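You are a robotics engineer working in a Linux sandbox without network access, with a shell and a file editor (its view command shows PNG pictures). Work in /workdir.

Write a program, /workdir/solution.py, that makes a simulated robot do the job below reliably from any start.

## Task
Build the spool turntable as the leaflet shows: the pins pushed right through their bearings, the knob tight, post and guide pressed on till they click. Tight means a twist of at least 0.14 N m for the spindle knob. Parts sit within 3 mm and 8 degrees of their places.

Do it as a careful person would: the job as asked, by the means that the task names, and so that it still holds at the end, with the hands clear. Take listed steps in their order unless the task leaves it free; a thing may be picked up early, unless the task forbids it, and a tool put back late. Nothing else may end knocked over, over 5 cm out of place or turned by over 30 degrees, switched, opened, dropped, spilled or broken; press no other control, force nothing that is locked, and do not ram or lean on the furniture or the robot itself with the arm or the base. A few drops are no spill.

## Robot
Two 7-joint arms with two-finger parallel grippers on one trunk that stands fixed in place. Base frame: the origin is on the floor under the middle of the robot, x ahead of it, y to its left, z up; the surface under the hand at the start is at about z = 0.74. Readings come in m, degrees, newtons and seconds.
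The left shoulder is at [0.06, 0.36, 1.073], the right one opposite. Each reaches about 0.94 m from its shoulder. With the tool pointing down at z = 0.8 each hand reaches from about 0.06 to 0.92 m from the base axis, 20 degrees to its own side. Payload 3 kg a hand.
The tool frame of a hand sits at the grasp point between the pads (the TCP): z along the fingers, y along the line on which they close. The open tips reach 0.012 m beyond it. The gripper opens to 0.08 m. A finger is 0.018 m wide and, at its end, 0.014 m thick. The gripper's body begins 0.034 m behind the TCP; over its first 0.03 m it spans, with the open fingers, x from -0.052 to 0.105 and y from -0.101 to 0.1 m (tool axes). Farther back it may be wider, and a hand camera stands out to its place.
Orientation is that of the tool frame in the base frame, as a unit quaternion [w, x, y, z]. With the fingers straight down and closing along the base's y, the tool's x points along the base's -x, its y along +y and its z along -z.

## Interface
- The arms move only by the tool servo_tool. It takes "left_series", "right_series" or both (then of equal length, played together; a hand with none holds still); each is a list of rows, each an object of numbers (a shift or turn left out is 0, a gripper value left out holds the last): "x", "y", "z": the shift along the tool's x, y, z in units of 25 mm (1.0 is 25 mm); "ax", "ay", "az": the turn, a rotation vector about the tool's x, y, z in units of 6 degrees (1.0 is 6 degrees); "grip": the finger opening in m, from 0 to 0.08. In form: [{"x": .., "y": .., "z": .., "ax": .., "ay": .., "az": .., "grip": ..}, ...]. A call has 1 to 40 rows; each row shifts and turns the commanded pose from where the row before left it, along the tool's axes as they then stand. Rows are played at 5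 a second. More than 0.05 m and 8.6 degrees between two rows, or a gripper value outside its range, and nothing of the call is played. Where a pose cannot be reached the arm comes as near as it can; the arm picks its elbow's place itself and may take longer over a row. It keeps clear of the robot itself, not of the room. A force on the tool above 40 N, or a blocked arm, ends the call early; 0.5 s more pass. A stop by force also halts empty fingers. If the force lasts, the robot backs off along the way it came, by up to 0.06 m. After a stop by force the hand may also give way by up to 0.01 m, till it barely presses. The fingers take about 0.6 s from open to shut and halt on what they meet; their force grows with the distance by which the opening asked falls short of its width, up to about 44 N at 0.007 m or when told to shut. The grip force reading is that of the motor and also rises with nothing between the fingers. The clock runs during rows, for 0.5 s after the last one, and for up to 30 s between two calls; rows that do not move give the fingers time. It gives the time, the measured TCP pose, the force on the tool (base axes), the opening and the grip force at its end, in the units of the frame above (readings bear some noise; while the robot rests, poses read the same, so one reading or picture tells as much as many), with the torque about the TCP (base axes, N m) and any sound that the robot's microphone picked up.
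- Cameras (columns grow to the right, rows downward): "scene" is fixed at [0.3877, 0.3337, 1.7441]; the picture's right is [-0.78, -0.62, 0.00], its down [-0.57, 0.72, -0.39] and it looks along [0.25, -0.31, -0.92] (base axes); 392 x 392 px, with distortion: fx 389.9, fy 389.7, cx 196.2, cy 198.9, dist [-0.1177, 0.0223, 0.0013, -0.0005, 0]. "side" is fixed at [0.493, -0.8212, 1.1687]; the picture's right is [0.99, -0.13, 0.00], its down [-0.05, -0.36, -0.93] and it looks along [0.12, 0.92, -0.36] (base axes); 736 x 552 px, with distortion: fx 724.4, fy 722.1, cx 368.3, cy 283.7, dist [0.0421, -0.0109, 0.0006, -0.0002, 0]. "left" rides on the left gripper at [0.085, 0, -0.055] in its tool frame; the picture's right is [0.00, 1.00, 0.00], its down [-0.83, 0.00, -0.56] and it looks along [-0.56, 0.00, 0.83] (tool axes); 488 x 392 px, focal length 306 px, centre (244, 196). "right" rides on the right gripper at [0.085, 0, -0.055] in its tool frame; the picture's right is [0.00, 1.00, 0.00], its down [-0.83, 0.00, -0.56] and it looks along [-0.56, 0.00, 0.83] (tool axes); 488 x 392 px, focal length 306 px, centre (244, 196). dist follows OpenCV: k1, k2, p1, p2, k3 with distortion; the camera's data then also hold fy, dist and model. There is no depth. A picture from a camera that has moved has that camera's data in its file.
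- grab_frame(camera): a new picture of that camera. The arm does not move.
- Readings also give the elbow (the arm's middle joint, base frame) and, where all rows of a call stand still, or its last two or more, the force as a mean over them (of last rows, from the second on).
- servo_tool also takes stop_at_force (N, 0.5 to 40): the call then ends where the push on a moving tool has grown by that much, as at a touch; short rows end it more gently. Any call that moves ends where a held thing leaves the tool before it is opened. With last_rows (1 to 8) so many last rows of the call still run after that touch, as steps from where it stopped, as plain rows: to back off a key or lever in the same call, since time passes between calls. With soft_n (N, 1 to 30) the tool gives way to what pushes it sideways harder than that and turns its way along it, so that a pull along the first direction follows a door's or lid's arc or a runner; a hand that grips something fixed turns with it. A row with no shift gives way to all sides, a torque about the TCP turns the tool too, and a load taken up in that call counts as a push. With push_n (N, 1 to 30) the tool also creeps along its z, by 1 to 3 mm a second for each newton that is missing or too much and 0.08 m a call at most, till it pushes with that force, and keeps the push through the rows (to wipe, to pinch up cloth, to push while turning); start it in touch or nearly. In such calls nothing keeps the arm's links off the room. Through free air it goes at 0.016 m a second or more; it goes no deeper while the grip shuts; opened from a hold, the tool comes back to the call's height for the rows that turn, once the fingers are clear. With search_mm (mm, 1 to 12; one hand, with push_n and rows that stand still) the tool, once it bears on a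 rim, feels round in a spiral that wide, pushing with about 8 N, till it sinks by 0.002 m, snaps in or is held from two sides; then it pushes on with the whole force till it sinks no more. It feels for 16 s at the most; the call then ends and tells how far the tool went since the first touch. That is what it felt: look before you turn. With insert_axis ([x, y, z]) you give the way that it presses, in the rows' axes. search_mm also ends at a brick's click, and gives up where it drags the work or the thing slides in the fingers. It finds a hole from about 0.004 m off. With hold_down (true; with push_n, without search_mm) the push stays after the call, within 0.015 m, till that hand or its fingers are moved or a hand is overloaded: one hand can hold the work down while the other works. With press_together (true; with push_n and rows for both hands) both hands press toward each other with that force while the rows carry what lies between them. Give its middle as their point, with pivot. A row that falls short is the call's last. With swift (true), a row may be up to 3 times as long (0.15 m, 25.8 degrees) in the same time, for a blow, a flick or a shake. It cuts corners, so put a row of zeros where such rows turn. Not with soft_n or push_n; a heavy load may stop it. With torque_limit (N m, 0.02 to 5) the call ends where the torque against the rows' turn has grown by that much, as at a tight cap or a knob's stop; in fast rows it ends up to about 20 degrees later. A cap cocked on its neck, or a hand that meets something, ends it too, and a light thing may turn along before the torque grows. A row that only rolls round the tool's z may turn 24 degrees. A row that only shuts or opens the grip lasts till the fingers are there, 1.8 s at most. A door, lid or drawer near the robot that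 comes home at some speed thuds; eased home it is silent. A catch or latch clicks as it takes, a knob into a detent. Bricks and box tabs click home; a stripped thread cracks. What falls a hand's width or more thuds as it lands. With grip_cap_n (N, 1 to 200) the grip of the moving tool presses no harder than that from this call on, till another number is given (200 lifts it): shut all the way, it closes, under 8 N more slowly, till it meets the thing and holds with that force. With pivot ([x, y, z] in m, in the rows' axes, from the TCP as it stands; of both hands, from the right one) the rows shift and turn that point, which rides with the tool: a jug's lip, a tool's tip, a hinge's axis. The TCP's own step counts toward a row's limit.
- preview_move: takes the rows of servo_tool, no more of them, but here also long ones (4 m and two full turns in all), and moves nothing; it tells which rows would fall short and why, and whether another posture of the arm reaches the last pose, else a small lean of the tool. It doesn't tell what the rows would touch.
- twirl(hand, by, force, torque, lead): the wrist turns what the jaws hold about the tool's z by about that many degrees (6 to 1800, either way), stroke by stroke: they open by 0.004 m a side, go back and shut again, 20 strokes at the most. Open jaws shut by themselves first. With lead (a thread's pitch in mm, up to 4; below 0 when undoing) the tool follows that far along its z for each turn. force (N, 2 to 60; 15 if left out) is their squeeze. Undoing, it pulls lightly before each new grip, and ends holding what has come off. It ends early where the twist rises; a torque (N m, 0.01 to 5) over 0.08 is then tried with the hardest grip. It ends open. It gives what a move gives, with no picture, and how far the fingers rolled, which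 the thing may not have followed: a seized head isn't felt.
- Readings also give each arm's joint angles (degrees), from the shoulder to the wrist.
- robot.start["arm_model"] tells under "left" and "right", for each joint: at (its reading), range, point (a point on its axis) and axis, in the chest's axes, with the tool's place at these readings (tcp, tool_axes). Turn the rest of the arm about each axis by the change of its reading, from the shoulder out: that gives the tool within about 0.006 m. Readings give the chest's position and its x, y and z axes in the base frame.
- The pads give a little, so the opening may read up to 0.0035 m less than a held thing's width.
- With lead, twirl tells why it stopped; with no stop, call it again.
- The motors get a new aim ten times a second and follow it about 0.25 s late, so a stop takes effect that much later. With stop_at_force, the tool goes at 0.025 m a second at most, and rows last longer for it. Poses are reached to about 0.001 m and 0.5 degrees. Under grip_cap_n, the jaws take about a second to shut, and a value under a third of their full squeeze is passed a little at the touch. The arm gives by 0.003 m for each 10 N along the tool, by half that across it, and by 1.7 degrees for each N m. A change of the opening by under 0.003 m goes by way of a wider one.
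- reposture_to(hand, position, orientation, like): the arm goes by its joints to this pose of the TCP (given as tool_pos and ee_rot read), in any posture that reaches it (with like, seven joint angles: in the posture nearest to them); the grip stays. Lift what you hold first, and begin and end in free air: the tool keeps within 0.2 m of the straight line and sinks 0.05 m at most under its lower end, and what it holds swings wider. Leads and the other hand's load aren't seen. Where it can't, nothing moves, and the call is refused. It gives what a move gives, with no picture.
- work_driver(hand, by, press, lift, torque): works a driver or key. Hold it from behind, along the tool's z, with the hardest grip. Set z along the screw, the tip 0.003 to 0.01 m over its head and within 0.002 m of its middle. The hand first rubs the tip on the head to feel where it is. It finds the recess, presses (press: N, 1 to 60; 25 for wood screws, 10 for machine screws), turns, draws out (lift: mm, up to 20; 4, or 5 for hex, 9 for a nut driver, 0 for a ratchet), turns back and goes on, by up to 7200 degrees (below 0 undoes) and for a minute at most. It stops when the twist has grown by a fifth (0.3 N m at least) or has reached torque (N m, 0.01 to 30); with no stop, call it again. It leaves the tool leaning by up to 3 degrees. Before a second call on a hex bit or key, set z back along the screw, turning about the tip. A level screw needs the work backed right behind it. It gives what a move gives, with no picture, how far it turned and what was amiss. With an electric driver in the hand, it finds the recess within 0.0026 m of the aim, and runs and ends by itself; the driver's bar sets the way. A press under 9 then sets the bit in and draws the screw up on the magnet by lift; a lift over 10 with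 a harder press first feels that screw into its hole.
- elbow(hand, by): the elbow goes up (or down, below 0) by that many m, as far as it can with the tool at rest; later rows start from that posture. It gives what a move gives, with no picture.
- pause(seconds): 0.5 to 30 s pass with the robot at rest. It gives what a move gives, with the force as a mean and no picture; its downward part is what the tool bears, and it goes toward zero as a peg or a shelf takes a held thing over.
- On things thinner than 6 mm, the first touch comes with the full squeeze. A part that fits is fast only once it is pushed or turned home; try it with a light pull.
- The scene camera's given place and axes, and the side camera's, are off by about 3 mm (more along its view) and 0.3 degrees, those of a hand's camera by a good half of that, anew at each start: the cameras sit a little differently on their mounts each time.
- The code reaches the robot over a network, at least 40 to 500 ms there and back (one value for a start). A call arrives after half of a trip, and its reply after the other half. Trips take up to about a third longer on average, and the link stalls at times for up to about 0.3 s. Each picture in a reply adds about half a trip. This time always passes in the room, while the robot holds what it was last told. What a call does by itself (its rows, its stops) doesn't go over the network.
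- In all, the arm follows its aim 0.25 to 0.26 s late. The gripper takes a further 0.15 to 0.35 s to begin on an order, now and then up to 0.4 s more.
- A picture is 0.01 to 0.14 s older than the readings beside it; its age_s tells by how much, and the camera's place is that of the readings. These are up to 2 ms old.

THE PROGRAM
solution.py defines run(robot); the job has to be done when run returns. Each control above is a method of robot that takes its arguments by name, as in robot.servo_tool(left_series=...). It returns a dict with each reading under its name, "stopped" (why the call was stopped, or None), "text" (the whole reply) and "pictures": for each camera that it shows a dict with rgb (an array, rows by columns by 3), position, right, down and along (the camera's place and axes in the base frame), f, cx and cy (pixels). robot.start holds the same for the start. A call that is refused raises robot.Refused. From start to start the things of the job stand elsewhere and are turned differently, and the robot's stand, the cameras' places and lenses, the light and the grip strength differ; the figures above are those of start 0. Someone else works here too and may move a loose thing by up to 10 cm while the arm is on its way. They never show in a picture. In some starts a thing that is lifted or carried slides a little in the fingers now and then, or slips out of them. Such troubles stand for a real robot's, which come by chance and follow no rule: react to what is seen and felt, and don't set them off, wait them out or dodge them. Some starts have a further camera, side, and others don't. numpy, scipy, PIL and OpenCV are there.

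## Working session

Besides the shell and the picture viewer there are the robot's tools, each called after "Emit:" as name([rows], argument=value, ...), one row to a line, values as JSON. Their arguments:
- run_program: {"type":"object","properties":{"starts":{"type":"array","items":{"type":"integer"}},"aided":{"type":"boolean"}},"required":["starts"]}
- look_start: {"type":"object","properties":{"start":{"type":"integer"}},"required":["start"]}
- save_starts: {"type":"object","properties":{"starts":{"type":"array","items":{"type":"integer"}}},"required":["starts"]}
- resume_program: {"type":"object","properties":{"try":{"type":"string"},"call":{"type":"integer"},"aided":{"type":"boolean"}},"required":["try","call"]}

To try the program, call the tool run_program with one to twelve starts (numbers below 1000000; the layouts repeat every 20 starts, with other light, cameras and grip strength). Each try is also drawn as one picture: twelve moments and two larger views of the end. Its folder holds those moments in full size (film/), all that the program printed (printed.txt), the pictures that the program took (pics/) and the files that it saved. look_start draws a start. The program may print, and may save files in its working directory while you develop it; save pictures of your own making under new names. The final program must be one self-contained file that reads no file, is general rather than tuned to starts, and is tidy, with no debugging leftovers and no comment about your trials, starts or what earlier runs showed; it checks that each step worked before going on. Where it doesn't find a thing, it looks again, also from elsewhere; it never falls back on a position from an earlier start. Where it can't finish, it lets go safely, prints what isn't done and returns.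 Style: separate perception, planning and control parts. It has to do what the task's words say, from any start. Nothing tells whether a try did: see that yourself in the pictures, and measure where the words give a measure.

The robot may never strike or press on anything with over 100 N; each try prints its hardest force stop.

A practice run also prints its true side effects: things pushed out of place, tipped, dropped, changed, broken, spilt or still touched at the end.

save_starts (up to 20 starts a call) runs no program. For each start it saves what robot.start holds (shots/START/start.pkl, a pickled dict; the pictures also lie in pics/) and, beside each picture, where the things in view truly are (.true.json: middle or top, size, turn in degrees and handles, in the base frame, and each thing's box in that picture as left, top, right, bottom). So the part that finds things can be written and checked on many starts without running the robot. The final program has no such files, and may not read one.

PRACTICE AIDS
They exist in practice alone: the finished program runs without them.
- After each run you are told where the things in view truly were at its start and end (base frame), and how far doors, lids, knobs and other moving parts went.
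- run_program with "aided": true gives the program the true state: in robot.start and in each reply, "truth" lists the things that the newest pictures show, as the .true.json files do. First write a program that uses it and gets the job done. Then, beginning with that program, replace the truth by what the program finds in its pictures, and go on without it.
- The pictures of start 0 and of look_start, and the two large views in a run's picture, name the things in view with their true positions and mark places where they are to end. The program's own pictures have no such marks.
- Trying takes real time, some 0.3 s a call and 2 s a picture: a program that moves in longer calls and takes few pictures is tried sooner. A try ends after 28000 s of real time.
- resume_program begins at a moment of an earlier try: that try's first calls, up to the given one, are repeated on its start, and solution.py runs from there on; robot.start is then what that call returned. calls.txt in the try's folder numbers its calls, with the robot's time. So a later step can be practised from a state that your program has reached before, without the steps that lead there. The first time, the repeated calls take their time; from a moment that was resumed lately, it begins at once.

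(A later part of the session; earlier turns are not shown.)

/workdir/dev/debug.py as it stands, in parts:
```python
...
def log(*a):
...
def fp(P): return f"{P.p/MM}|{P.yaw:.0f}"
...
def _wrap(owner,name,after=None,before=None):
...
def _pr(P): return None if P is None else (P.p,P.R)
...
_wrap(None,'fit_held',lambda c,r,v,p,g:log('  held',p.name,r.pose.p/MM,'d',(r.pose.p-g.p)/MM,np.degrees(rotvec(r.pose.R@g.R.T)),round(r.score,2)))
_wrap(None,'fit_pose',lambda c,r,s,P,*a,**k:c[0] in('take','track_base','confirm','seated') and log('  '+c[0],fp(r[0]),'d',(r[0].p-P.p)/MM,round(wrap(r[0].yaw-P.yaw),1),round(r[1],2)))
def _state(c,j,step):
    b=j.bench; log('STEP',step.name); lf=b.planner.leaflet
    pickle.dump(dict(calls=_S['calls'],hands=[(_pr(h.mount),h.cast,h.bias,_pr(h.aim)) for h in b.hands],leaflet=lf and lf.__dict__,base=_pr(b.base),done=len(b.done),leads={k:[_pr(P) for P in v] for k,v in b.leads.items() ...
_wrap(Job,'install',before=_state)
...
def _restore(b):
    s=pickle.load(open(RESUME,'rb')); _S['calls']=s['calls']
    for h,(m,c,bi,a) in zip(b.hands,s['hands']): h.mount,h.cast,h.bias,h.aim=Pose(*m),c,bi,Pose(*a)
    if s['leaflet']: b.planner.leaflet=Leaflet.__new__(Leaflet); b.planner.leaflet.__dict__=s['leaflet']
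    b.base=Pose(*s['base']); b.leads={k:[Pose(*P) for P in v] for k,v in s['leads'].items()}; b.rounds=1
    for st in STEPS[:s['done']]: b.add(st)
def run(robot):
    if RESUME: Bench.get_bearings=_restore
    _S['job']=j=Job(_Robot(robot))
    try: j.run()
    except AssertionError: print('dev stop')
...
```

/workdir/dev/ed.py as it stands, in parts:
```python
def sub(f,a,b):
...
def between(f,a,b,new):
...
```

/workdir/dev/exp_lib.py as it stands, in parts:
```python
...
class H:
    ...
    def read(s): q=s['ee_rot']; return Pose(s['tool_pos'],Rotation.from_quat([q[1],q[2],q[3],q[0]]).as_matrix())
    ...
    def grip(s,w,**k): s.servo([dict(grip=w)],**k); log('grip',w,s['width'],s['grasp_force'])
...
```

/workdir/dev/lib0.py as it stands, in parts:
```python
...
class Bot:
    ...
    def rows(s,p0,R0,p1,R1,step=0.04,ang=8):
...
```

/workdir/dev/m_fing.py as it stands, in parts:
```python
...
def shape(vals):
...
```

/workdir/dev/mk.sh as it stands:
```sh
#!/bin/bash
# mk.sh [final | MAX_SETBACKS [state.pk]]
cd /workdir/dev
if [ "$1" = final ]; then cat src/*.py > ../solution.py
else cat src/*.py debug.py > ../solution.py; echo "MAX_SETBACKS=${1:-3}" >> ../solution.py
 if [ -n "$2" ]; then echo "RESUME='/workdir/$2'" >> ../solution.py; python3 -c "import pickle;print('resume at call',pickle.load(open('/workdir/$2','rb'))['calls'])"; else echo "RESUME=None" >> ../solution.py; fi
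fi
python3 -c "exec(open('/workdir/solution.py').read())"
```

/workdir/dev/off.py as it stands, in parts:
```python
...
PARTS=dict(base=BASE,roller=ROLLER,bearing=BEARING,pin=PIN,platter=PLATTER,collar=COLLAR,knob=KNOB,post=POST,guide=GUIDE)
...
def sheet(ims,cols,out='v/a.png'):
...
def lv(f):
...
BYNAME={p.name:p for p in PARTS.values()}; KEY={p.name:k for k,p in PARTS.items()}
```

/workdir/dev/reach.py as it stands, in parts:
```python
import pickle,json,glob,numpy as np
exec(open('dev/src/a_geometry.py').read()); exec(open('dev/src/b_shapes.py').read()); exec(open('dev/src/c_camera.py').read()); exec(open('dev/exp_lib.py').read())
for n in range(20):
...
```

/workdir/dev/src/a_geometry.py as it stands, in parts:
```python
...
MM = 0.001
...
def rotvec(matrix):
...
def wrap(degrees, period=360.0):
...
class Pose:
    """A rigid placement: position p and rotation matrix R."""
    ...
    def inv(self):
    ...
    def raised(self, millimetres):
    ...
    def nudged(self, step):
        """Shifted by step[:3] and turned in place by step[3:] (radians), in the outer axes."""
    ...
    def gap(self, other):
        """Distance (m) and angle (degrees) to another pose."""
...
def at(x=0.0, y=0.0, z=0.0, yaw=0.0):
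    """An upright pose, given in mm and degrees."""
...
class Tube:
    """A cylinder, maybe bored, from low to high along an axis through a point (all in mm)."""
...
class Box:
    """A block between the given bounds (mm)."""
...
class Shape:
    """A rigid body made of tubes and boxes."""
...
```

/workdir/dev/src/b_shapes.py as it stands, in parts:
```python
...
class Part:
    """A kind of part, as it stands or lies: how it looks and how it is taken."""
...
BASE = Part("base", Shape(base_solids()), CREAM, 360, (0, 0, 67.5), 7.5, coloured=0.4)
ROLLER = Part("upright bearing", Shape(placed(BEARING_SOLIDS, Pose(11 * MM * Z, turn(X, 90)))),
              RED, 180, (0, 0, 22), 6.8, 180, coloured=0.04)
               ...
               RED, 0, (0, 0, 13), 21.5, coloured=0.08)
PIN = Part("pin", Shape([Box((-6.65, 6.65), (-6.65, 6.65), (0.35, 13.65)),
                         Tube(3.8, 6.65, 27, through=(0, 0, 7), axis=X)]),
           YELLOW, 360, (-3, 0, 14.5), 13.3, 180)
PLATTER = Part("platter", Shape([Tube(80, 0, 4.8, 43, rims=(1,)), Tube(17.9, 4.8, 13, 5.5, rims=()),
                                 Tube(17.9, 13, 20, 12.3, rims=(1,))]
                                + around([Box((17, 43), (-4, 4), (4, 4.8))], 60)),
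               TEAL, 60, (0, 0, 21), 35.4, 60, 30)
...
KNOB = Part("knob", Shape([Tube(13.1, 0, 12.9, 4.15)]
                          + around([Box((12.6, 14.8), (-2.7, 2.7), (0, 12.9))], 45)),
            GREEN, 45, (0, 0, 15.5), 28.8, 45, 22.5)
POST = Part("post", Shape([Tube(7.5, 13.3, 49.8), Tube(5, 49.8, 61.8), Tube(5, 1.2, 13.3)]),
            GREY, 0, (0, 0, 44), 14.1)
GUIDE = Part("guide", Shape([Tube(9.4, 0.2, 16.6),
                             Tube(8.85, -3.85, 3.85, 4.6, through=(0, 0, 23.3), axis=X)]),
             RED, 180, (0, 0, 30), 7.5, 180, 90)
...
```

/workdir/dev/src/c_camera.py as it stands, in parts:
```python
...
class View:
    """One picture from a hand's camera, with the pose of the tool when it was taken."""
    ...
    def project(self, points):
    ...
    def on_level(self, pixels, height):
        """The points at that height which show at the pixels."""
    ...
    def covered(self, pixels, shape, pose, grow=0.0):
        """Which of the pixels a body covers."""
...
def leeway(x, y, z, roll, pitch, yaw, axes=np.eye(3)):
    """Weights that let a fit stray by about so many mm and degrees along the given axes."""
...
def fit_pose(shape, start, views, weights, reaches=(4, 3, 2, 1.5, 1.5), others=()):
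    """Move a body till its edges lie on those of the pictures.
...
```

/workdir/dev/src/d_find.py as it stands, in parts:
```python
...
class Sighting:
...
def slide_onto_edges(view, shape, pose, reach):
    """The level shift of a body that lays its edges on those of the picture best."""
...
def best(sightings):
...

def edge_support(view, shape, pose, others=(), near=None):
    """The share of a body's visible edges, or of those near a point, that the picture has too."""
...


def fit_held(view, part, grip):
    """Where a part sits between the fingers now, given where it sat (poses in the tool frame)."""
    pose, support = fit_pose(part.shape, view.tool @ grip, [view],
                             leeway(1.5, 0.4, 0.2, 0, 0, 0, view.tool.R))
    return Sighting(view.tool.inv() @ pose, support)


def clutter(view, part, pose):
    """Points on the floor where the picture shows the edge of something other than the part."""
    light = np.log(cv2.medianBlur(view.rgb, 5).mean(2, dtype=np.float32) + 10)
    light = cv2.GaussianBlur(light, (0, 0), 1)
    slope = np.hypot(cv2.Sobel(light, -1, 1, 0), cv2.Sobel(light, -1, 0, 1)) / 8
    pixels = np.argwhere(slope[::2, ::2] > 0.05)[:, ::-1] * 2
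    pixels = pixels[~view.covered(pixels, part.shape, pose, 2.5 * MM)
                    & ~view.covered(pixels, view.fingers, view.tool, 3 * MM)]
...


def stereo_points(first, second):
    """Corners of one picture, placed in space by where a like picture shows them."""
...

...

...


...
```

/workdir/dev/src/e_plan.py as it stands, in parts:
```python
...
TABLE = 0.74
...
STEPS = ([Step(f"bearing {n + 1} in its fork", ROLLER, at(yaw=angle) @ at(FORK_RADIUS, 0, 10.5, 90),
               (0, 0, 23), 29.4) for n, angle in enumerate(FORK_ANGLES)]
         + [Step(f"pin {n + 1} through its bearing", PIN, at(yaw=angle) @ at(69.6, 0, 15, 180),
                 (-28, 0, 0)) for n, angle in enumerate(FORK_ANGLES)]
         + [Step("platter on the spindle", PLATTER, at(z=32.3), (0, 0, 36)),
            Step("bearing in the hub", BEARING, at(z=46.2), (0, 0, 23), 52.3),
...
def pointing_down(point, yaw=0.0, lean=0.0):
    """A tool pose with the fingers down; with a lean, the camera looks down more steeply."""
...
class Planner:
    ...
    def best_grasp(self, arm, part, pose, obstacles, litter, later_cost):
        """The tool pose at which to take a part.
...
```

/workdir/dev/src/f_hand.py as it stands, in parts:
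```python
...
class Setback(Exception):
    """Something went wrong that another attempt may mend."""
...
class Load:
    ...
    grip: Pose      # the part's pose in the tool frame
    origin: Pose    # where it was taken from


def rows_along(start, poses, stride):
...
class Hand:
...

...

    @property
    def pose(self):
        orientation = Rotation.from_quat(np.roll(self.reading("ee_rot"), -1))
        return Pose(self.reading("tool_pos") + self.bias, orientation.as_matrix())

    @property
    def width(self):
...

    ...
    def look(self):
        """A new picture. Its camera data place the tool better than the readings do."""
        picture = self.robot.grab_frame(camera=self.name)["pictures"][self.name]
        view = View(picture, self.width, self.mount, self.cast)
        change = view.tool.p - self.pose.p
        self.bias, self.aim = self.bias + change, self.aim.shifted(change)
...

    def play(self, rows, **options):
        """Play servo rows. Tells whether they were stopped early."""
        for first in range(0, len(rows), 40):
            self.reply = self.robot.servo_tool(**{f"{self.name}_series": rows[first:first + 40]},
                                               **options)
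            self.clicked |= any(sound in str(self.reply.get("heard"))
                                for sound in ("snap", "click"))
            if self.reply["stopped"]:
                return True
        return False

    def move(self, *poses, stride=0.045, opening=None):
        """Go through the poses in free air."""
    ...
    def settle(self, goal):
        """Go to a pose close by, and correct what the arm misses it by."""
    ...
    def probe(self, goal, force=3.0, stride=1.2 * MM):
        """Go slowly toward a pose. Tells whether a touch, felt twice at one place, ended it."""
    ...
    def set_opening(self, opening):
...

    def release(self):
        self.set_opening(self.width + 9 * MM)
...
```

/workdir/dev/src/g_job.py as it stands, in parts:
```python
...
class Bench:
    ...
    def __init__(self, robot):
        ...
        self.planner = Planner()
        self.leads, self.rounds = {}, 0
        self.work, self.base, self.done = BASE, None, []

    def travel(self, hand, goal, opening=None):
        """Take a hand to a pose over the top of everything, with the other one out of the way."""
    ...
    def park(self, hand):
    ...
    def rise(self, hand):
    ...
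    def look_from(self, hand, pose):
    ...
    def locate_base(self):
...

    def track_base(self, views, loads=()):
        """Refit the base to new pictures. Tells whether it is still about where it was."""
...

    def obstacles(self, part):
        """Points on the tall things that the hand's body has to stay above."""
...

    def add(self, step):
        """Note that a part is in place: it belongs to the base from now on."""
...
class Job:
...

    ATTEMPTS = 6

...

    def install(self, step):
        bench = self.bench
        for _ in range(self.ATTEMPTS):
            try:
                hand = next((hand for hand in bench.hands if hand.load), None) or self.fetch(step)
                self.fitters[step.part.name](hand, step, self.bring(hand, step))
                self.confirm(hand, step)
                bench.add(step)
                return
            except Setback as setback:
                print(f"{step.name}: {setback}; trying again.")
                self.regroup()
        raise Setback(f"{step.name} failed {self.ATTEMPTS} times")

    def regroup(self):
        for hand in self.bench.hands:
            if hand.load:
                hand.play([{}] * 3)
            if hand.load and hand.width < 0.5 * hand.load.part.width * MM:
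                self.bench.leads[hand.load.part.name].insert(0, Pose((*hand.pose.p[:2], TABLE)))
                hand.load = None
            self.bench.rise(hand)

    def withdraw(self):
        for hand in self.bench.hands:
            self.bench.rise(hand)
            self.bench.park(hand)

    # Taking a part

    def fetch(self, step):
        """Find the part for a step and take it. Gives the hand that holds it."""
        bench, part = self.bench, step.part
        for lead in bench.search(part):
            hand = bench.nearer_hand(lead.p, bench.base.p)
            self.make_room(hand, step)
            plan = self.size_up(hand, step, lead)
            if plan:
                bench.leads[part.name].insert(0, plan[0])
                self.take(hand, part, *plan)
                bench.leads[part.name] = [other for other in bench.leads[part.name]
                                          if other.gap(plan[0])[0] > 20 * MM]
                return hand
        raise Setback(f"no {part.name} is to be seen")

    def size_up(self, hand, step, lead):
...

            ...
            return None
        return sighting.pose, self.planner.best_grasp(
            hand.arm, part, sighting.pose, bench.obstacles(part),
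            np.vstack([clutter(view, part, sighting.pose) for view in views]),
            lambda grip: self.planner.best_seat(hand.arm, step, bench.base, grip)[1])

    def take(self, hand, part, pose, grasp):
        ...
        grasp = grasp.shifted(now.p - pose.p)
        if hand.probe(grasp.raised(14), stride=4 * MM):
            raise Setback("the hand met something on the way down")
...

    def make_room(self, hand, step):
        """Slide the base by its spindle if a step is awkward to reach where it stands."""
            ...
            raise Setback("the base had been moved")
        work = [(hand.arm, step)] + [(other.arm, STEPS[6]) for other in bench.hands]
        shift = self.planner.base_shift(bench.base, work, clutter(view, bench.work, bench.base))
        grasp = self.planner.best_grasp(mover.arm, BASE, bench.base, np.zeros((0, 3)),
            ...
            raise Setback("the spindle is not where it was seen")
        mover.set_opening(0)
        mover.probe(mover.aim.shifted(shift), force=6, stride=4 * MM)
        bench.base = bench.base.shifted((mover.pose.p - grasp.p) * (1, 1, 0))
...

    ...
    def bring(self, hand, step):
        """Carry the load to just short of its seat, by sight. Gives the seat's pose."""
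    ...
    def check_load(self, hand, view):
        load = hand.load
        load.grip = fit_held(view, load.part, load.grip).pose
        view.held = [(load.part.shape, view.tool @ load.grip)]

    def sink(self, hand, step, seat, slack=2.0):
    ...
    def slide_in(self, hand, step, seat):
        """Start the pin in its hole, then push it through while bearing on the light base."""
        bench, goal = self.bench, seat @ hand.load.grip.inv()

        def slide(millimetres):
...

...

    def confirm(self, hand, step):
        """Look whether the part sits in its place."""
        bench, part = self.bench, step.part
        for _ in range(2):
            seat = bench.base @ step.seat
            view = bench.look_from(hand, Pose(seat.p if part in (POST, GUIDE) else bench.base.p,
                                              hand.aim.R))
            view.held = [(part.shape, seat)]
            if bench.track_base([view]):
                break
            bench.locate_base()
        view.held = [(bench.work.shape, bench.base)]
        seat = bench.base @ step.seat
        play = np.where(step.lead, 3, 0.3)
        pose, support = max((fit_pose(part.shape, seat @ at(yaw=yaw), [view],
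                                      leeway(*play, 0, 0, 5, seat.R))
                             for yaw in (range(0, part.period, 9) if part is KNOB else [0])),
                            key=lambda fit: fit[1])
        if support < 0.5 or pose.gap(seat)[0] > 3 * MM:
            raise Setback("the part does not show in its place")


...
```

```bash
cd /workdir; cat > /tmp/e.py <<'E'
exec(open('/workdir/dev/ed.py').read())
sub('b_shapes','''PIN = Part("pin", Shape([Box((-6.65, 6.65), (-6.65, 6.65), (0.35, 13.65)),
                         Tube(3.8, 6.65, 27, through=(0, 0, 7), axis=X)]),''','''PIN = Part("pin", Shape([Box((-6.65, 6.65), (-6.85, 6.85), (0.35, 13.65)),
                         Tube(3.8, 6.65, 26, through=(0, 0, 7), axis=X),
                         Tube(2.4, 26, 28, through=(0, 0, 7), axis=X, rims=(1,))]),''')
between('d_find','def edge_support','def clutter','''def fit_held(view, part, grip):
    """Where a part sits between the fingers now, given where it sat (poses in the tool frame)."""
    def fit(slide, *play):
        pose, support = fit_pose(part.shape, view.tool @ at(z=slide) @ grip, [view],
                                 leeway(*play, view.tool.R), (3, 2, 1.5, 1.5))
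        return Sighting(view.tool.inv() @ pose, support)
    still = fit(0, 0.5, 0.4, 0.1, 0, 0, 0)
    slid = best(fit(slide, 0.15, 0.4, 2, 0, 1.5 * (part is not ROLLER), 0)
                for slide in np.arange(-3, 8, 1.5))
    drift = abs(still.pose.p[0] - grip.p[0]) / MM
    return slid if slid.score > still.score + 0.08 - 0.03 * drift ** 2 else still


''')
E
cat dev/ed.py; python3 /tmp/e.py; grep -n "def clutter" dev/src/d_find.py; cat > dev/t_held.py <<'E'
exec(open('dev/off.py').read())
rng=np.random.default_rng(0); R={}
for f in sorted(glob.glob('runs/019_start*/*_bring.pkl'))[int(sys.argv[1])::3]:
    v=lv(f)
    if not v.d['load']: continue
    n,g=v.d['load']; g=Pose(*g); part=BYNAME[n]
    def d(a,b): return np.r_[(a(part.shape.middle)-b(part.shape.middle))[[0,2]]/MM,np.degrees(rotvec(a.R@b.R.T))[1]]
    s=fit_held(v,part,g)
    if ('start1/' in f or 'start5/' in f) and v.d['done']==4: print(v.tag,d(s.pose,g),round(s.score,2)); continue
    g2=g.nudged(np.r_[rng.normal()*.3*MM,0,-rng.uniform(2,5)*MM,0,np.radians(rng.uniform(-3,3))*(part is not ROLLER),0])
    s2=fit_held(v,part,g2)
    R.setdefault(n,[]).append(np.r_[d(s.pose,g),d(s2.pose,s.pose),s.score])
for n,r in R.items():
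    r=np.array(r); print(n,len(r),'still rms',np.sqrt((r[:,:3]**2).mean(0)),'max',abs(r[:,:3]).max(0),'| slid rms',np.sqrt((r[:,3:6]**2).mean(0)),'max',abs(r[:,3:6]).max(0),'sup',r[:,6].min().round(2))
E
OMP_NUM_THREADS=1 python3 dev/t_held.py 0
```

```text
def sub(f,a,b):
    f='/workdir/dev/src/'+f; s=open(f).read(); assert s.count(a)==1,(f,a,s.count(a)); open(f,'w').write(s.replace(a,b))
def between(f,a,b,new):
    f='/workdir/dev/src/'+f; s=open(f).read(); assert s.count(a)==1,(a,s.count(a)); i=s.index(a); j=s.index(b,i+1) if b else len(s); open(f,'w').write(s[:i]+new+s[j:])
127:def clutter(view, part, pose):
1/160_bring [-0.29 -0.01 -0.  ] 0.35
1/187_bring [-0.04  0.01  0.  ] 0.24
1/206_bring [ 0.6   0.02 -0.  ] 0.16
1/223_bring [-0.4  -0.01  0.  ] 0.08
1/242_bring [0.38 0.01 0.  ] 0.29
5/162_bring [ 0.37  0.01 -0.  ] 0.54
5/187_bring [ 0.51  0.01 -0.  ] 0.51
5/205_bring [-0.1   0.03 -0.  ] 0.57
5/231_bring [ 0.32  0.03 -0.  ] 0.52
upright bearing 24 still rms [0.54 0.03 0.  ] max [1.68 0.06 0.  ] | slid rms [1.  3.6 0. ] max [2.5  4.72 0.  ] sup 0.55
pin 24 still rms [0.46 0.05 0.  ] max [1.02 0.1  0.  ] | slid rms [1.37 3.92 1.93] max [3.68 5.46 2.98] sup 0.43
platter 5 still rms [0.04 0.05 0.  ] max [0.08 0.08 0.  ] | slid rms [0.4  3.72 2.  ] max [0.6 4.9 2.8] sup 0.5
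flat bearing 6 still rms [0.47 0.11 0.  ] max [0.85 0.17 0.  ] | slid rms [0.59 3.95 1.77] max [1.11 4.73 2.89] sup 0.76
knob 4 still rms [0.13 0.09 0.  ] max [0.21 0.14 0.  ] | slid rms [1.25 3.58 2.09] max [2.4  4.92 2.83] sup 0.56
post 6 still rms [0.34 0.03 0.  ] max [0.57 0.06 0.  ] | slid rms [1.66 3.38 1.23] max [3.23 4.4  2.21] sup 0.39
collar 8 still rms [0.32 0.1  0.  ] max [0.56 0.22 0.  ] | slid rms [0.84 3.83 2.21] max [1.87 4.97 2.97] sup 0.4
guide 8 still rms [0.32 0.08 0.  ] max [0.72 0.12 0.  ] | slid rms [1.   3.8  1.82] max [1.8  4.71 2.69] sup 0.83Traceback (most recent call last):
  File "/tmp/e.py", line 2, in <module>
    sub('b_shapes','''PIN = Part("pin", Shape([Box((-6.65, 6.65), (-6.65, 6.65), (0.35, 13.65)),
    ~~~^^^^^^^^^^^^^^^^^^^^^^^^^^^^^^^^^^^^^^^^^^^^^^^^^^^^^^^^^^^^^^^^^^^^^^^^^^^^^^^^^^^^^^^^^
                             Tube(3.8, 6.65, 27, through=(0, 0, 7), axis=X)]),''','''PIN = Part("pin", Shape([Box((-6.65, 6.65), (-6.85, 6.85), (0.35, 13.65)),
                             ^^^^^^^^^^^^^^^^^^^^^^^^^^^^^^^^^^^^^^^^^^^^^^^^^^^^^^^^^^^^^^^^^^^^^^^^^^^^^^^^^^^^^^^^^^^^^^^^^^^^^^^^^^^^^^^^^^^^^^^^^^^^^^^^^^
                             Tube(3.8, 6.65, 26, through=(0, 0, 7), axis=X),
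                             ^^^^^^^^^^^^^^^^^^^^^^^^^^^^^^^^^^^^^^^^^^^^^^^
                             Tube(2.4, 26, 28, through=(0, 0, 7), axis=X, rims=(1,))]),''')
                             ^^^^^^^^^^^^^^^^^^^^^^^^^^^^^^^^^^^^^^^^^^^^^^^^^^^^^^^^^^^^^^
  File "<string>", line 2, in sub
FileNotFoundError: [Errno 2] No such file or directory: '/workdir/dev/src/b_shapes'
```

```bash
cd /workdir; sed -i "s#f='/workdir/dev/src/'+f;#f='/workdir/dev/src/'+f.replace('.py','')+'.py';#" dev/ed.py; python3 /tmp/e.py 2>&1 | tail -1;  OMP_NUM_THREADS=1 python3 dev/t_held.py 0 > /tmp/o0 & OMP_NUM_THREADS=1 python3 dev/t_held.py 1 > /tmp/o1; wait; cat /tmp/o0 /tmp/o1
```

```text
1/160_bring [-0.13  3.24  0.96] 0.77
1/187_bring [-0.1   3.37  0.8 ] 0.81
1/206_bring [-0.4   5.17  3.19] 0.9
1/223_bring [-0.28  4.74  2.25] 0.76
1/242_bring [-0.2  6.   1.6] 0.81
5/162_bring [-0.25  3.29  1.81] 0.64
5/187_bring [-0.16  3.63  1.01] 0.68
5/205_bring [ 0.01  2.11 -0.24] 0.58
5/231_bring [-0.14  2.3   0.83] 0.64
upright bearing 24 still rms [0.15 1.14 0.  ] max [0.42 4.19 0.  ] | slid rms [0.25 0.6  0.  ] max [0.56 2.24 0.  ] sup 0.65
pin 24 still rms [0.25 0.38 0.54] max [0.89 1.   1.7 ] | slid rms [0.52 0.71 1.46] max [1.56 2.29 4.41] sup 0.55
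platter 5 still rms [0.04 0.04 0.  ] max [0.08 0.06 0.  ] | slid rms [0.04 0.05 0.2 ] max [0.06 0.08 0.31] sup 0.5
flat bearing 6 still rms [0.38 0.24 0.35] max [0.77 0.58 0.85] | slid rms [0.49 0.37 0.62] max [0.69 0.49 0.83] sup 0.81
knob 4 still rms [0.08 0.03 0.  ] max [0.16 0.04 0.  ] | slid rms [0.13 0.09 1.04] max [0.2  0.14 1.77] sup 0.54
post 6 still rms [0.23 0.43 0.25] max [0.33 1.05 0.62] | slid rms [0.69 0.82 1.17] max [1.03 1.32 2.59] sup 0.43
collar 8 still rms [0.1  0.27 0.66] max [0.17 0.61 1.3 ] | slid rms [0.23 0.4  0.69] max [0.4  0.82 1.07] sup 0.55
guide 8 still rms [0.19 0.2  0.37] max [0.43 0.52 0.85] | slid rms [0.4  0.35 0.94] max [0.65 0.44 1.6 ] sup 0.89
1/172_bring [-0.1   3.43  0.79] 0.88
1/191_bring [-0.11  3.38  0.83] 0.83
1/210_bring [-0.42  4.78  3.34] 0.74
1/227_bring [-0.18  4.62  1.39] 0.88
1/245_bring [-0.35  6.07  2.83] 0.88
5/174_bring [ 0.1   3.53 -0.99] 0.75
5/190_bring [-0.    2.4  -0.17] 0.57
5/217_bring [-0.01  1.2  -0.05] 0.63
5/234_bring [-0.02  2.19 -0.08] 0.56
upright bearing 24 still rms [0.12 1.27 0.  ] max [0.41 4.16 0.  ] | slid rms [0.24 1.27 0.  ] max [0.56 4.45 0.  ] sup 0.64
pin 23 still rms [0.17 0.25 0.44] max [0.64 0.85 1.37] | slid rms [0.39 0.49 1.37] max [0.73 1.59 3.42] sup 0.52
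platter 6 still rms [0.08 0.24 0.22] max [0.14 0.47 0.55] | slid rms [0.03 0.13 0.21] max [0.05 0.27 0.38] sup 0.53
collar 4 still rms [0.12 0.24 1.02] max [0.18 0.39 1.24] | slid rms [0.16 0.32 0.56] max [0.21 0.44 1.01] sup 0.54
knob 6 still rms [0.25 0.86 0.56] max [0.58 2.01 1.32] | slid rms [0.31 0.21 1.14] max [0.46 0.35 1.82] sup 0.56
guide 5 still rms [0.03 0.18 0.18] max [0.05 0.41 0.4 ] | slid rms [0.39 0.35 1.18] max [0.69 0.68 1.86] sup 0.78
flat bearing 8 still rms [0.23 0.07 0.37] max [0.57 0.19 1.05] | slid rms [0.54 0.39 0.76] max [0.92 0.69 1.28] sup 0.85
post 8 still rms [0.21 0.04 0.34] max [0.51 0.1  0.97] | slid rms [0.87 0.68 1.41] max [1.61 1.03 2.72] sup 0.41
```

```bash
cd /workdir; cat > /tmp/e.py <<'E'
exec(open('/workdir/dev/ed.py').read())
sub('d_find','''    drift = abs(still.pose.p[0] - grip.p[0]) / MM
    return slid if slid.score > still.score + 0.08 - 0.03 * drift ** 2 else still
''','''    drift, slide = (still.pose.p - grip.p)[0] / MM, (slid.pose.p - grip.p)[2] / MM
    return slid if abs(slide) > 1.4 and slid.score > still.score + 0.08 - 0.03 * drift ** 2 else still


def follow(shape, pose, views):
    """Refit a body that stands on the table and may have been nudged since it was at this pose."""
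    starts = sorted((slide_onto_edges(views[0], shape, pose @ at(yaw=yaw), 16)
                     for yaw in np.arange(-8, 8.1, 2)), key=lambda start: -start.score)
    return best(Sighting(*fit_pose(shape, start, views, leeway(3, 3, 0, 0, 0, 2), (3, 2, 1.5, 1.5)))
                for start in (pose, starts[0].pose, starts[1].pose))
''')
E
python3 /tmp/e.py; cat > dev/t_track.py <<'E'
exec(open('dev/off.py').read())
class B(Bench):
    def __init__(s): s.work,s.done=BASE,[]
W=[]; b=B()
for st in STEPS: W.append(b.work); b.add(st)
rng=np.random.default_rng(0); R={}
for f in sorted(glob.glob('runs/019_start*/*_bring.pkl')+glob.glob('runs/019_start*/*_confirm.pkl')+glob.glob('runs/019_start*/*_slide_in.pkl'))[int(sys.argv[1])::4]:
    v=lv(f); k=v.d['done']
    if 'base' not in v.T: continue
    T=v.T['base'][0]; T=Pose((*T.p[:2],TABLE),T.R)
    if v.d['load']: v.held=[(STEPS[k].part.shape,v.tool@Pose(*v.d['load'][1]))]
    else: v.held=[(STEPS[k].part.shape,T@STEPS[k].seat)]
    t=time.time()
    a=follow(W[k].shape,T,[v]); t=time.time()-t
    P,s=fit_pose(W[k].shape,a.pose,[v],leeway(3,3,2,0,0,2),(1.5,1.5,1.5))
    c=follow(W[k].shape,T@at(*rng.uniform(-6,6,2),0,rng.uniform(-6,6)),[v])
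    w=follow(W[k].shape,T@at(*(rng.choice([-1,1],2)*rng.uniform(14,30,2)*rng.integers(0,2)),0,rng.choice([-1,1])*rng.uniform(18,50)),[v])
    R.setdefault((f.split('_',2)[-1][:-4],STEPS[k].part.name[:7]),[]).append([a.score,(P.p[2]-TABLE)/MM,c.pose.gap(a.pose)[0]/MM,c.pose.gap(a.pose)[1],w.score,a.pose.gap(T)[1],t])
pickle.dump(R,open(f'/tmp/tr{sys.argv[1]}','wb'))
E
OMP_NUM_THREADS=1 python3 dev/t_track.py 0 & OMP_NUM_THREADS=1 python3 dev/t_track.py 1; wait; cat > /tmp/b.py <<'E'
import pickle,numpy as np
R=pickle.load(open('/tmp/tr0','rb'))
for k,v in pickle.load(open('/tmp/tr1','rb')).items(): R.setdefault(k,[]).extend(v)
for k in sorted(R):
    r=np.array(R[k]); print(k,len(r),'sup %.2f-%.2f z %.1f+-%.1f | conv max %.1fmm %.1fdeg | wrong sup %.2f max %.2f| yawerr %.1f t %.1f'%(r[:,0].min(),r[:,0].max(),r[:,1].mean(),r[:,1].std(),r[:,2].max(),r[:,3].max(),np.median(r[:,4]),r[:,4].max(),r[:,5].max(),r[:,6].mean()))
E
python3 /tmp/b.py
```

```text
('bring', 'collar') 11 sup 0.54-0.75 z -0.1+-0.1 | conv max 1.4mm 7.3deg | wrong sup 0.50 max 0.67| yawerr 6.6 t 0.7
('bring', 'flat be') 8 sup 0.54-0.77 z -0.0+-0.2 | conv max 1.0mm 1.6deg | wrong sup 0.45 max 0.58| yawerr 1.7 t 0.7
('bring', 'guide') 9 sup 0.60-0.75 z -0.3+-0.4 | conv max 1.8mm 0.6deg | wrong sup 0.16 max 0.48| yawerr 0.6 t 0.9
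('bring', 'knob') 10 sup 0.57-0.75 z -0.1+-0.3 | conv max 0.2mm 7.8deg | wrong sup 0.19 max 0.71| yawerr 0.7 t 0.8
('bring', 'pin') 51 sup 0.54-0.82 z -0.1+-0.3 | conv max 4.3mm 3.6deg | wrong sup 0.24 max 0.89| yawerr 0.8 t 0.5
('bring', 'platter') 9 sup 0.51-0.72 z 0.0+-0.2 | conv max 2.7mm 3.8deg | wrong sup 0.28 max 0.75| yawerr 0.6 t 0.7
('bring', 'post') 8 sup 0.66-0.74 z -0.1+-0.4 | conv max 0.1mm 0.1deg | wrong sup 0.26 max 0.54| yawerr 0.5 t 0.8
('bring', 'upright') 35 sup 0.63-0.81 z 0.1+-0.2 | conv max 5.7mm 4.2deg | wrong sup 0.16 max 0.37| yawerr 0.6 t 0.5
('confirm', 'collar') 3 sup 0.73-0.76 z -0.0+-0.0 | conv max 0.0mm 0.0deg | wrong sup 0.56 max 0.59| yawerr 0.3 t 0.8
('confirm', 'flat be') 4 sup 0.63-0.72 z 0.0+-0.2 | conv max 0.1mm 4.3deg | wrong sup 0.45 max 0.63| yawerr 0.5 t 0.7
('confirm', 'guide') 4 sup 0.68-0.72 z 0.0+-0.3 | conv max 0.9mm 0.5deg | wrong sup 0.38 max 0.58| yawerr 0.7 t 0.9
('confirm', 'knob') 5 sup 0.63-0.73 z -0.1+-0.3 | conv max 0.2mm 0.0deg | wrong sup 0.16 max 0.52| yawerr 0.2 t 0.8
('confirm', 'pin') 13 sup 0.70-0.78 z 0.0+-0.2 | conv max 0.1mm 0.0deg | wrong sup 0.19 max 0.34| yawerr 0.5 t 0.6
('confirm', 'platter') 6 sup 0.56-0.71 z 0.1+-0.1 | conv max 5.1mm 2.5deg | wrong sup 0.22 max 0.53| yawerr 0.7 t 0.6
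('confirm', 'post') 5 sup 0.64-0.82 z -0.0+-0.3 | conv max 1.0mm 0.5deg | wrong sup 0.36 max 0.53| yawerr 0.5 t 0.8
('confirm', 'upright') 19 sup 0.66-0.83 z -0.0+-0.3 | conv max 0.4mm 0.1deg | wrong sup 0.20 max 0.34| yawerr 0.6 t 0.5
('slide_in', 'pin') 17 sup 0.52-0.79 z 0.2+-0.2 | conv max 7.7mm 6.1deg | wrong sup 0.17 max 0.73| yawerr 1.9 t 0.5
```

```bash
cd /workdir; cat > /tmp/e.py <<'E'
exec(open('/workdir/dev/ed.py').read())
# hand
sub('f_hand','''    origin: Pose    # where it was taken from
''','''    origin: Pose    # where it was taken from
    failures: int = 0
''')
sub('f_hand','''        picture = self.robot.grab_frame(camera=self.name)["pictures"][self.name]
        view = View(picture, self.width, self.mount, self.cast)
''','''        self.reply = self.robot.grab_frame(camera=self.name)
        view = View(self.reply["pictures"][self.name], self.width, self.mount, self.cast)
''')
sub('f_hand','''    @property
    def travel_height(self):''','''    @property
    def has_lost_load(self):
        return bool(self.load) and self.width < 0.5 * self.load.part.width * MM

    @property
    def travel_height(self):''')
sub('f_hand','''            self.reply = self.robot.servo_tool(**{f"{self.name}_series": rows[first:first + 40]},
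                                               **options)
''','''            try:
                self.reply = self.robot.servo_tool(
                    **{f"{self.name}_series": rows[first:first + 40]}, **options)
            except self.robot.Refused as refusal:
                self.aim = self.pose
                raise Setback(f"a move was refused ({refusal})") from refusal
''')
sub('f_hand','''    def release(self):''','''    def grasp(self):
        """Shut the jaws gently, then squeeze. Gives their opening in mm."""
        for cap in (7, 200):
            self.play([{"grip": 0}], grip_cap_n=cap)
        return self.width / MM

    def release(self):''')
# bench
sub('g_job','''        self.leads, self.rounds = {}, 0
''','''        self.leads, self.rounds = {}, 0
        self.table_heights, self.snags = [], np.zeros((0, 3))
''')
between('g_job','    def track_base(self','    def obstacles','''    def track_base(self, views):
        """Refit the base to new pictures. Tells whether it is still about where it was."""
        table = np.median(self.table_heights or self.base.p[2])
        found = follow(self.work.shape, Pose((*self.base.p[:2], table), self.base.R), views)
        moved, turned = found.pose.gap(self.base)
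        if found.score < (0.35 if moved < 2 * MM and turned < 1.5 else 0.5):
            return False
        self.base = found.pose
        free, _ = fit_pose(self.work.shape, self.base, views, leeway(3, 3, 3, 0, 0, 2), (2, 1.5, 1.5))
        self.table_heights.append(free.p[2])
        return True

    def note(self, part, poses):
        """Put places where a part was just seen at the head of its list."""
        self.leads[part.name] = poses + [lead for lead in self.leads[part.name]
                                         if all(lead.gap(pose)[0] > 20 * MM for pose in poses)]

''')
sub('g_job','ATTEMPTS = 6','ATTEMPTS = 10')
between('g_job','    def install(self','    # Taking a part','''    def install(self, step):
        bench = self.bench
        for attempt in range(self.ATTEMPTS):
            try:
                if attempt:
                    self.regroup()
                hand = next((hand for hand in bench.hands if hand.load), None) or self.fetch(step)
                self.fitters[step.part.name](hand, step, self.bring(hand, step))
                self.confirm(hand, step)
                bench.add(step)
                return
            except Setback as setback:
                print(f"{step.name}: {setback}.")
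        raise Setback(f"{step.name} failed {self.ATTEMPTS} times")

    def regroup(self):
        """Get the hands clear after a setback. A grip that has failed twice is given up."""
        bench = self.bench
        for hand in bench.hands:
            if hand.load:
                hand.play([{}] * 3)
                hand.load.failures += 1
            if hand.has_lost_load:
                bench.note(hand.load.part, [Pose((*hand.pose.p[:2], TABLE))])
                hand.load = None
            bench.rise(hand)
            if hand.load and hand.load.failures >= 2:
                self.put_back(hand)
        bench.locate_base()

    def put_back(self, hand):
        load = hand.load
        self.bench.rise(hand)
        self.check_load(hand, hand.look())
        goal = load.origin @ load.grip.inv()
        self.bench.travel(hand, goal.raised(30))
        if not hand.probe(goal.raised(16), stride=3 * MM):
            hand.settle(goal.raised(16))
            hand.probe(goal.raised(-3))
        hand.release()
        self.bench.note(load.part, [load.origin])

    def withdraw(self):
        """Put down what is still held and take the hands off the work."""
        for hand in self.bench.hands:
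            try:
                if hand.load:
                    self.put_back(hand)
                self.bench.rise(hand)
                self.bench.park(hand)
            except Setback as setback:
                print(f"The {hand.name} hand could not withdraw: {setback}.")

''')
between('g_job','''            if plan:
''','        raise Setback(f"no {part.name}','''            if plan:
                self.take(hand, part, *plan)
                bench.leads[part.name].append(bench.leads[part.name].pop(0))
                return hand
''')
sub('g_job','''        return sighting.pose, self.planner.best_grasp(
            hand.arm, part, sighting.pose, bench.obstacles(part),
            np.vstack([clutter(view, part, sighting.pose) for view in views]),''','''        bench.note(part, [other.pose for other in found if other.score > 0.3])
        bench.note(part, [sighting.pose])
        return sighting.pose, self.planner.best_grasp(
            hand.arm, part, sighting.pose, bench.obstacles(part),
            np.vstack([bench.snags] + [clutter(view, part, sighting.pose) for view in views]),''')
between('g_job','''        if hand.probe(grasp.raised(14), stride=4 * MM):''','    def make_room','''        if not self.reach_down(hand, grasp) or abs(hand.grasp() - part.width) > 2:
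            fingers = grasp(np.outer((-1, 1), (part.width / 2 + 12) * MM * Y))
            self.bench.snags = np.vstack([self.bench.snags, *[fingers] * 20])
            hand.set_opening((part.width + 12) * MM)
            raise Setback(f"the jaws did not get hold of the {part.name}")
        grip = pointing_down(hand.pose.p, grasp.yaw).inv() @ now
        hand.load = Load(part, Pose(grip.p * (1, 0, 1), grip.R), now)

    @staticmethod
    def reach_down(hand, grasp):
        """Lower the open jaws round a part. Tells whether they got there."""
        if hand.probe(grasp.raised(14), stride=4 * MM):
            return False
        hand.settle(grasp.raised(14))
        if hand.probe(grasp, stride=2 * MM):
            hand.move(hand.aim.raised(1))
        return hand.pose.p[2] < grasp.p[2] + 4 * MM

''')
sub('g_job','''        work = [(hand.arm, step)] + [(other.arm, STEPS[6]) for other in bench.hands]
''','''        work = [(hand.arm, step)] + [(other.arm, later) for other in bench.hands
                                     for later in STEPS if later.part is PLATTER]
''')
sub('g_job','''        mover.set_opening(0)
''','''        mover.grasp()
''')
sub('g_job','''        load = hand.load
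        load.grip = fit_held''','''        load = hand.load
        if hand.has_lost_load:
            raise Setback(f"the {load.part.name} is no longer in the hand")
        load.grip = fit_held''')
sub('g_job','''        bench, goal = self.bench, seat @ hand.load.grip.inv()
''','''        bench, goal = self.bench, seat.raised(0.2 + 0.8 * hand.load.failures) @ hand.load.grip.inv()
''')
between('g_job','    def confirm(self','def run(robot)','''    def confirm(self, hand, step):
        """Look whether the part sits in its place, if need be from several sides."""
        bench, part, yaw = self.bench, step.part, hand.aim.yaw
        for aside in (0, 50, -50):
            seat = bench.base @ step.seat
            view = bench.look_from(hand, pointing_down(
                seat.p if part in (POST, GUIDE) else bench.base.p, yaw) @ at(y=aside))
            view.held = [(part.shape, seat)]
            if not bench.track_base([view]):
                bench.locate_base()
                continue
            view.held = [(bench.work.shape, bench.base)]
            if shows_at(view, part, bench.base @ step.seat, np.where(step.lead, 3, 0.3)):
                return
        bench.note(part, [Pose((*seat.p[:2], TABLE))])
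        raise Setback("the part does not show in its place")


''')
sub('d_find','''def clutter(view, part, pose):
    """Points on the floor where the picture shows the edge of something other than the part."""
    light = np.log(cv2.medianBlur(view.rgb, 5).mean(2, dtype=np.float32) + 10)
    light = cv2.GaussianBlur(light, (0, 0), 1)
    slope = np.hypot(cv2.Sobel(light, -1, 1, 0), cv2.Sobel(light, -1, 0, 1)) / 8
    pixels = np.argwhere(slope[::2, ::2] > 0.05)[:, ::-1] * 2
    pixels = pixels[~view.covered(pixels, part.shape, pose, 2.5 * MM)
                    & ~view.covered(pixels, view.fingers, view.tool, 3 * MM)]
    return view.on_level(pixels, pose.p[2] + 4 * MM)
''','''def shows_at(view, part, seat, play):
    """Whether a picture shows a part within 3 mm of its seat; the fit may stray by play (mm)."""
    found = best(Sighting(*fit_pose(part.shape, seat @ at(yaw=yaw), [view],
                                    leeway(*play, 0, 0, 5, seat.R)))
                 for yaw in (range(0, part.period, 9) if part is KNOB else [0]))
    return found.score > 0.52 and found.pose.gap(seat)[0] < 3 * MM


def clutter(view, part, pose):
    """Points on the floor where the picture shows neither the part nor the bare floor round it."""
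    light = np.log(cv2.medianBlur(view.rgb, 5).mean(2, dtype=np.float32) + 10)
    light = cv2.GaussianBlur(light, (0, 0), 1)
    slope = np.hypot(cv2.Sobel(light, -1, 1, 0), cv2.Sobel(light, -1, 0, 1)) / 8
    pixels = np.argwhere(np.ones_like(light[::2, ::2]))[:, ::-1] * 2
    pixels = pixels[~view.covered(pixels, part.shape, pose, 2.5 * MM)
                    & ~view.covered(pixels, view.fingers, view.tool, 3 * MM)]
    light, slope = (values[pixels[:, 1], pixels[:, 0]] for values in (light, slope))
    floor = np.median(light[view.covered(pixels, part.shape, pose, 12 * MM)])
    return view.on_level(pixels[(slope > 0.05) | (np.abs(light - floor) > 0.55)], pose.p[2] + 4 * MM)
''')
E
python3 /tmp/e.py; python3 - <<'E'
s=open('/workdir/dev/debug.py').read()
s=s.replace("c[0] in('take','track_base','confirm','seated')","c[0] in('take','shows_at')")
s=s.replace("def _state(c,j,step):","_wrap(None,'follow',lambda c,r,s,P,*a:log('  follow',fp(r.pose),'d',(r.pose.p-P.p)/MM,round(wrap(r.pose.yaw-P.yaw),1),round(r.score,2)))\ndef _state(c,j,step):")
s=s.replace("base=_pr(b.base),done=len(b.done),leads=","base=_pr(b.base),th=b.table_heights,done=len(b.done),leads=").replace("b.rounds=1\n","b.rounds=1; b.table_heights=s.get('th',[.74])\n")
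open('/workdir/dev/debug.py','w').write(s)
E
cat > /tmp/a.py <<'E'
exec(open('dev/off.py').read())
ims=[]
for f,k in [('019_start6/330','collar'),('019_start6/332','collar'),('019_start8/030','roller'),('019_start1/146','pin')]:
    v=lv(f); P=min(v.T[k],key=lambda P:P.gap(v.tool)[0]); pts=clutter(v,PARTS[k],P); im=v.rgb[:,:,::-1].copy()
    for p in v.project(pts).round().astype(int): im[p[1],p[0]]=(0,255,0)
    ims.append(im[:, 44:444])
sheet(ims,4)
E
python3 /tmp/a.py; dev/mk.sh 8
```

```text
(no output)
```

View /workdir/v/a.png

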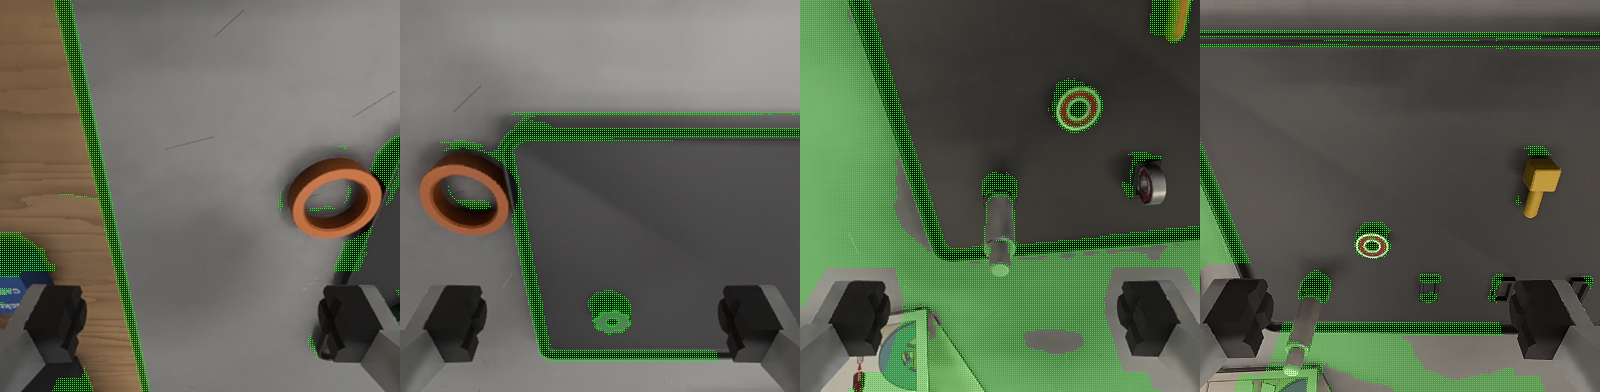

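```bash
cd /workdir; cat > /tmp/e.py <<'E'
exec(open('/workdir/dev/ed.py').read())
between('d_find','def clutter','def stereo_points','''def clutter(view, part, pose):
    """Points on the floor where the picture shows the edge of something other than the part."""
    light = np.log(cv2.medianBlur(view.rgb, 5).mean(2, dtype=np.float32) + 10)
    light = cv2.GaussianBlur(light, (0, 0), 1)
    slope = np.hypot(cv2.Sobel(light, -1, 1, 0), cv2.Sobel(light, -1, 0, 1)) / 8
    pixels = np.argwhere(slope[::2, ::2] > 0.05)[:, ::-1] * 2
    pixels = pixels[~view.covered(pixels, part.shape, pose, 2.5 * MM)
                    & ~view.covered(pixels, view.fingers, view.tool, 3 * MM)]
    return view.on_level(pixels, pose.p[2] + 4 * MM)


''')
sub('g_job','''            fingers = grasp(np.outer((-1, 1), (part.width / 2 + 12) * MM * Y))
            self.bench.snags = np.vstack([self.bench.snags, *[fingers] * 20])
''','''            self.bench.snags += [grasp(at(x, side * (part.width / 2 + 8)).p)
                                 for x in range(-25, 26) for side in (-1, 1)]
''')
sub('g_job','[], np.zeros((0, 3))\n        self.work','[], []\n        self.work')
sub('g_job','np.vstack([bench.snags] + [clutter','np.vstack(bench.snags + [clutter')
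E
python3 /tmp/e.py; dev/mk.sh 9
```

```text
(no output)
```

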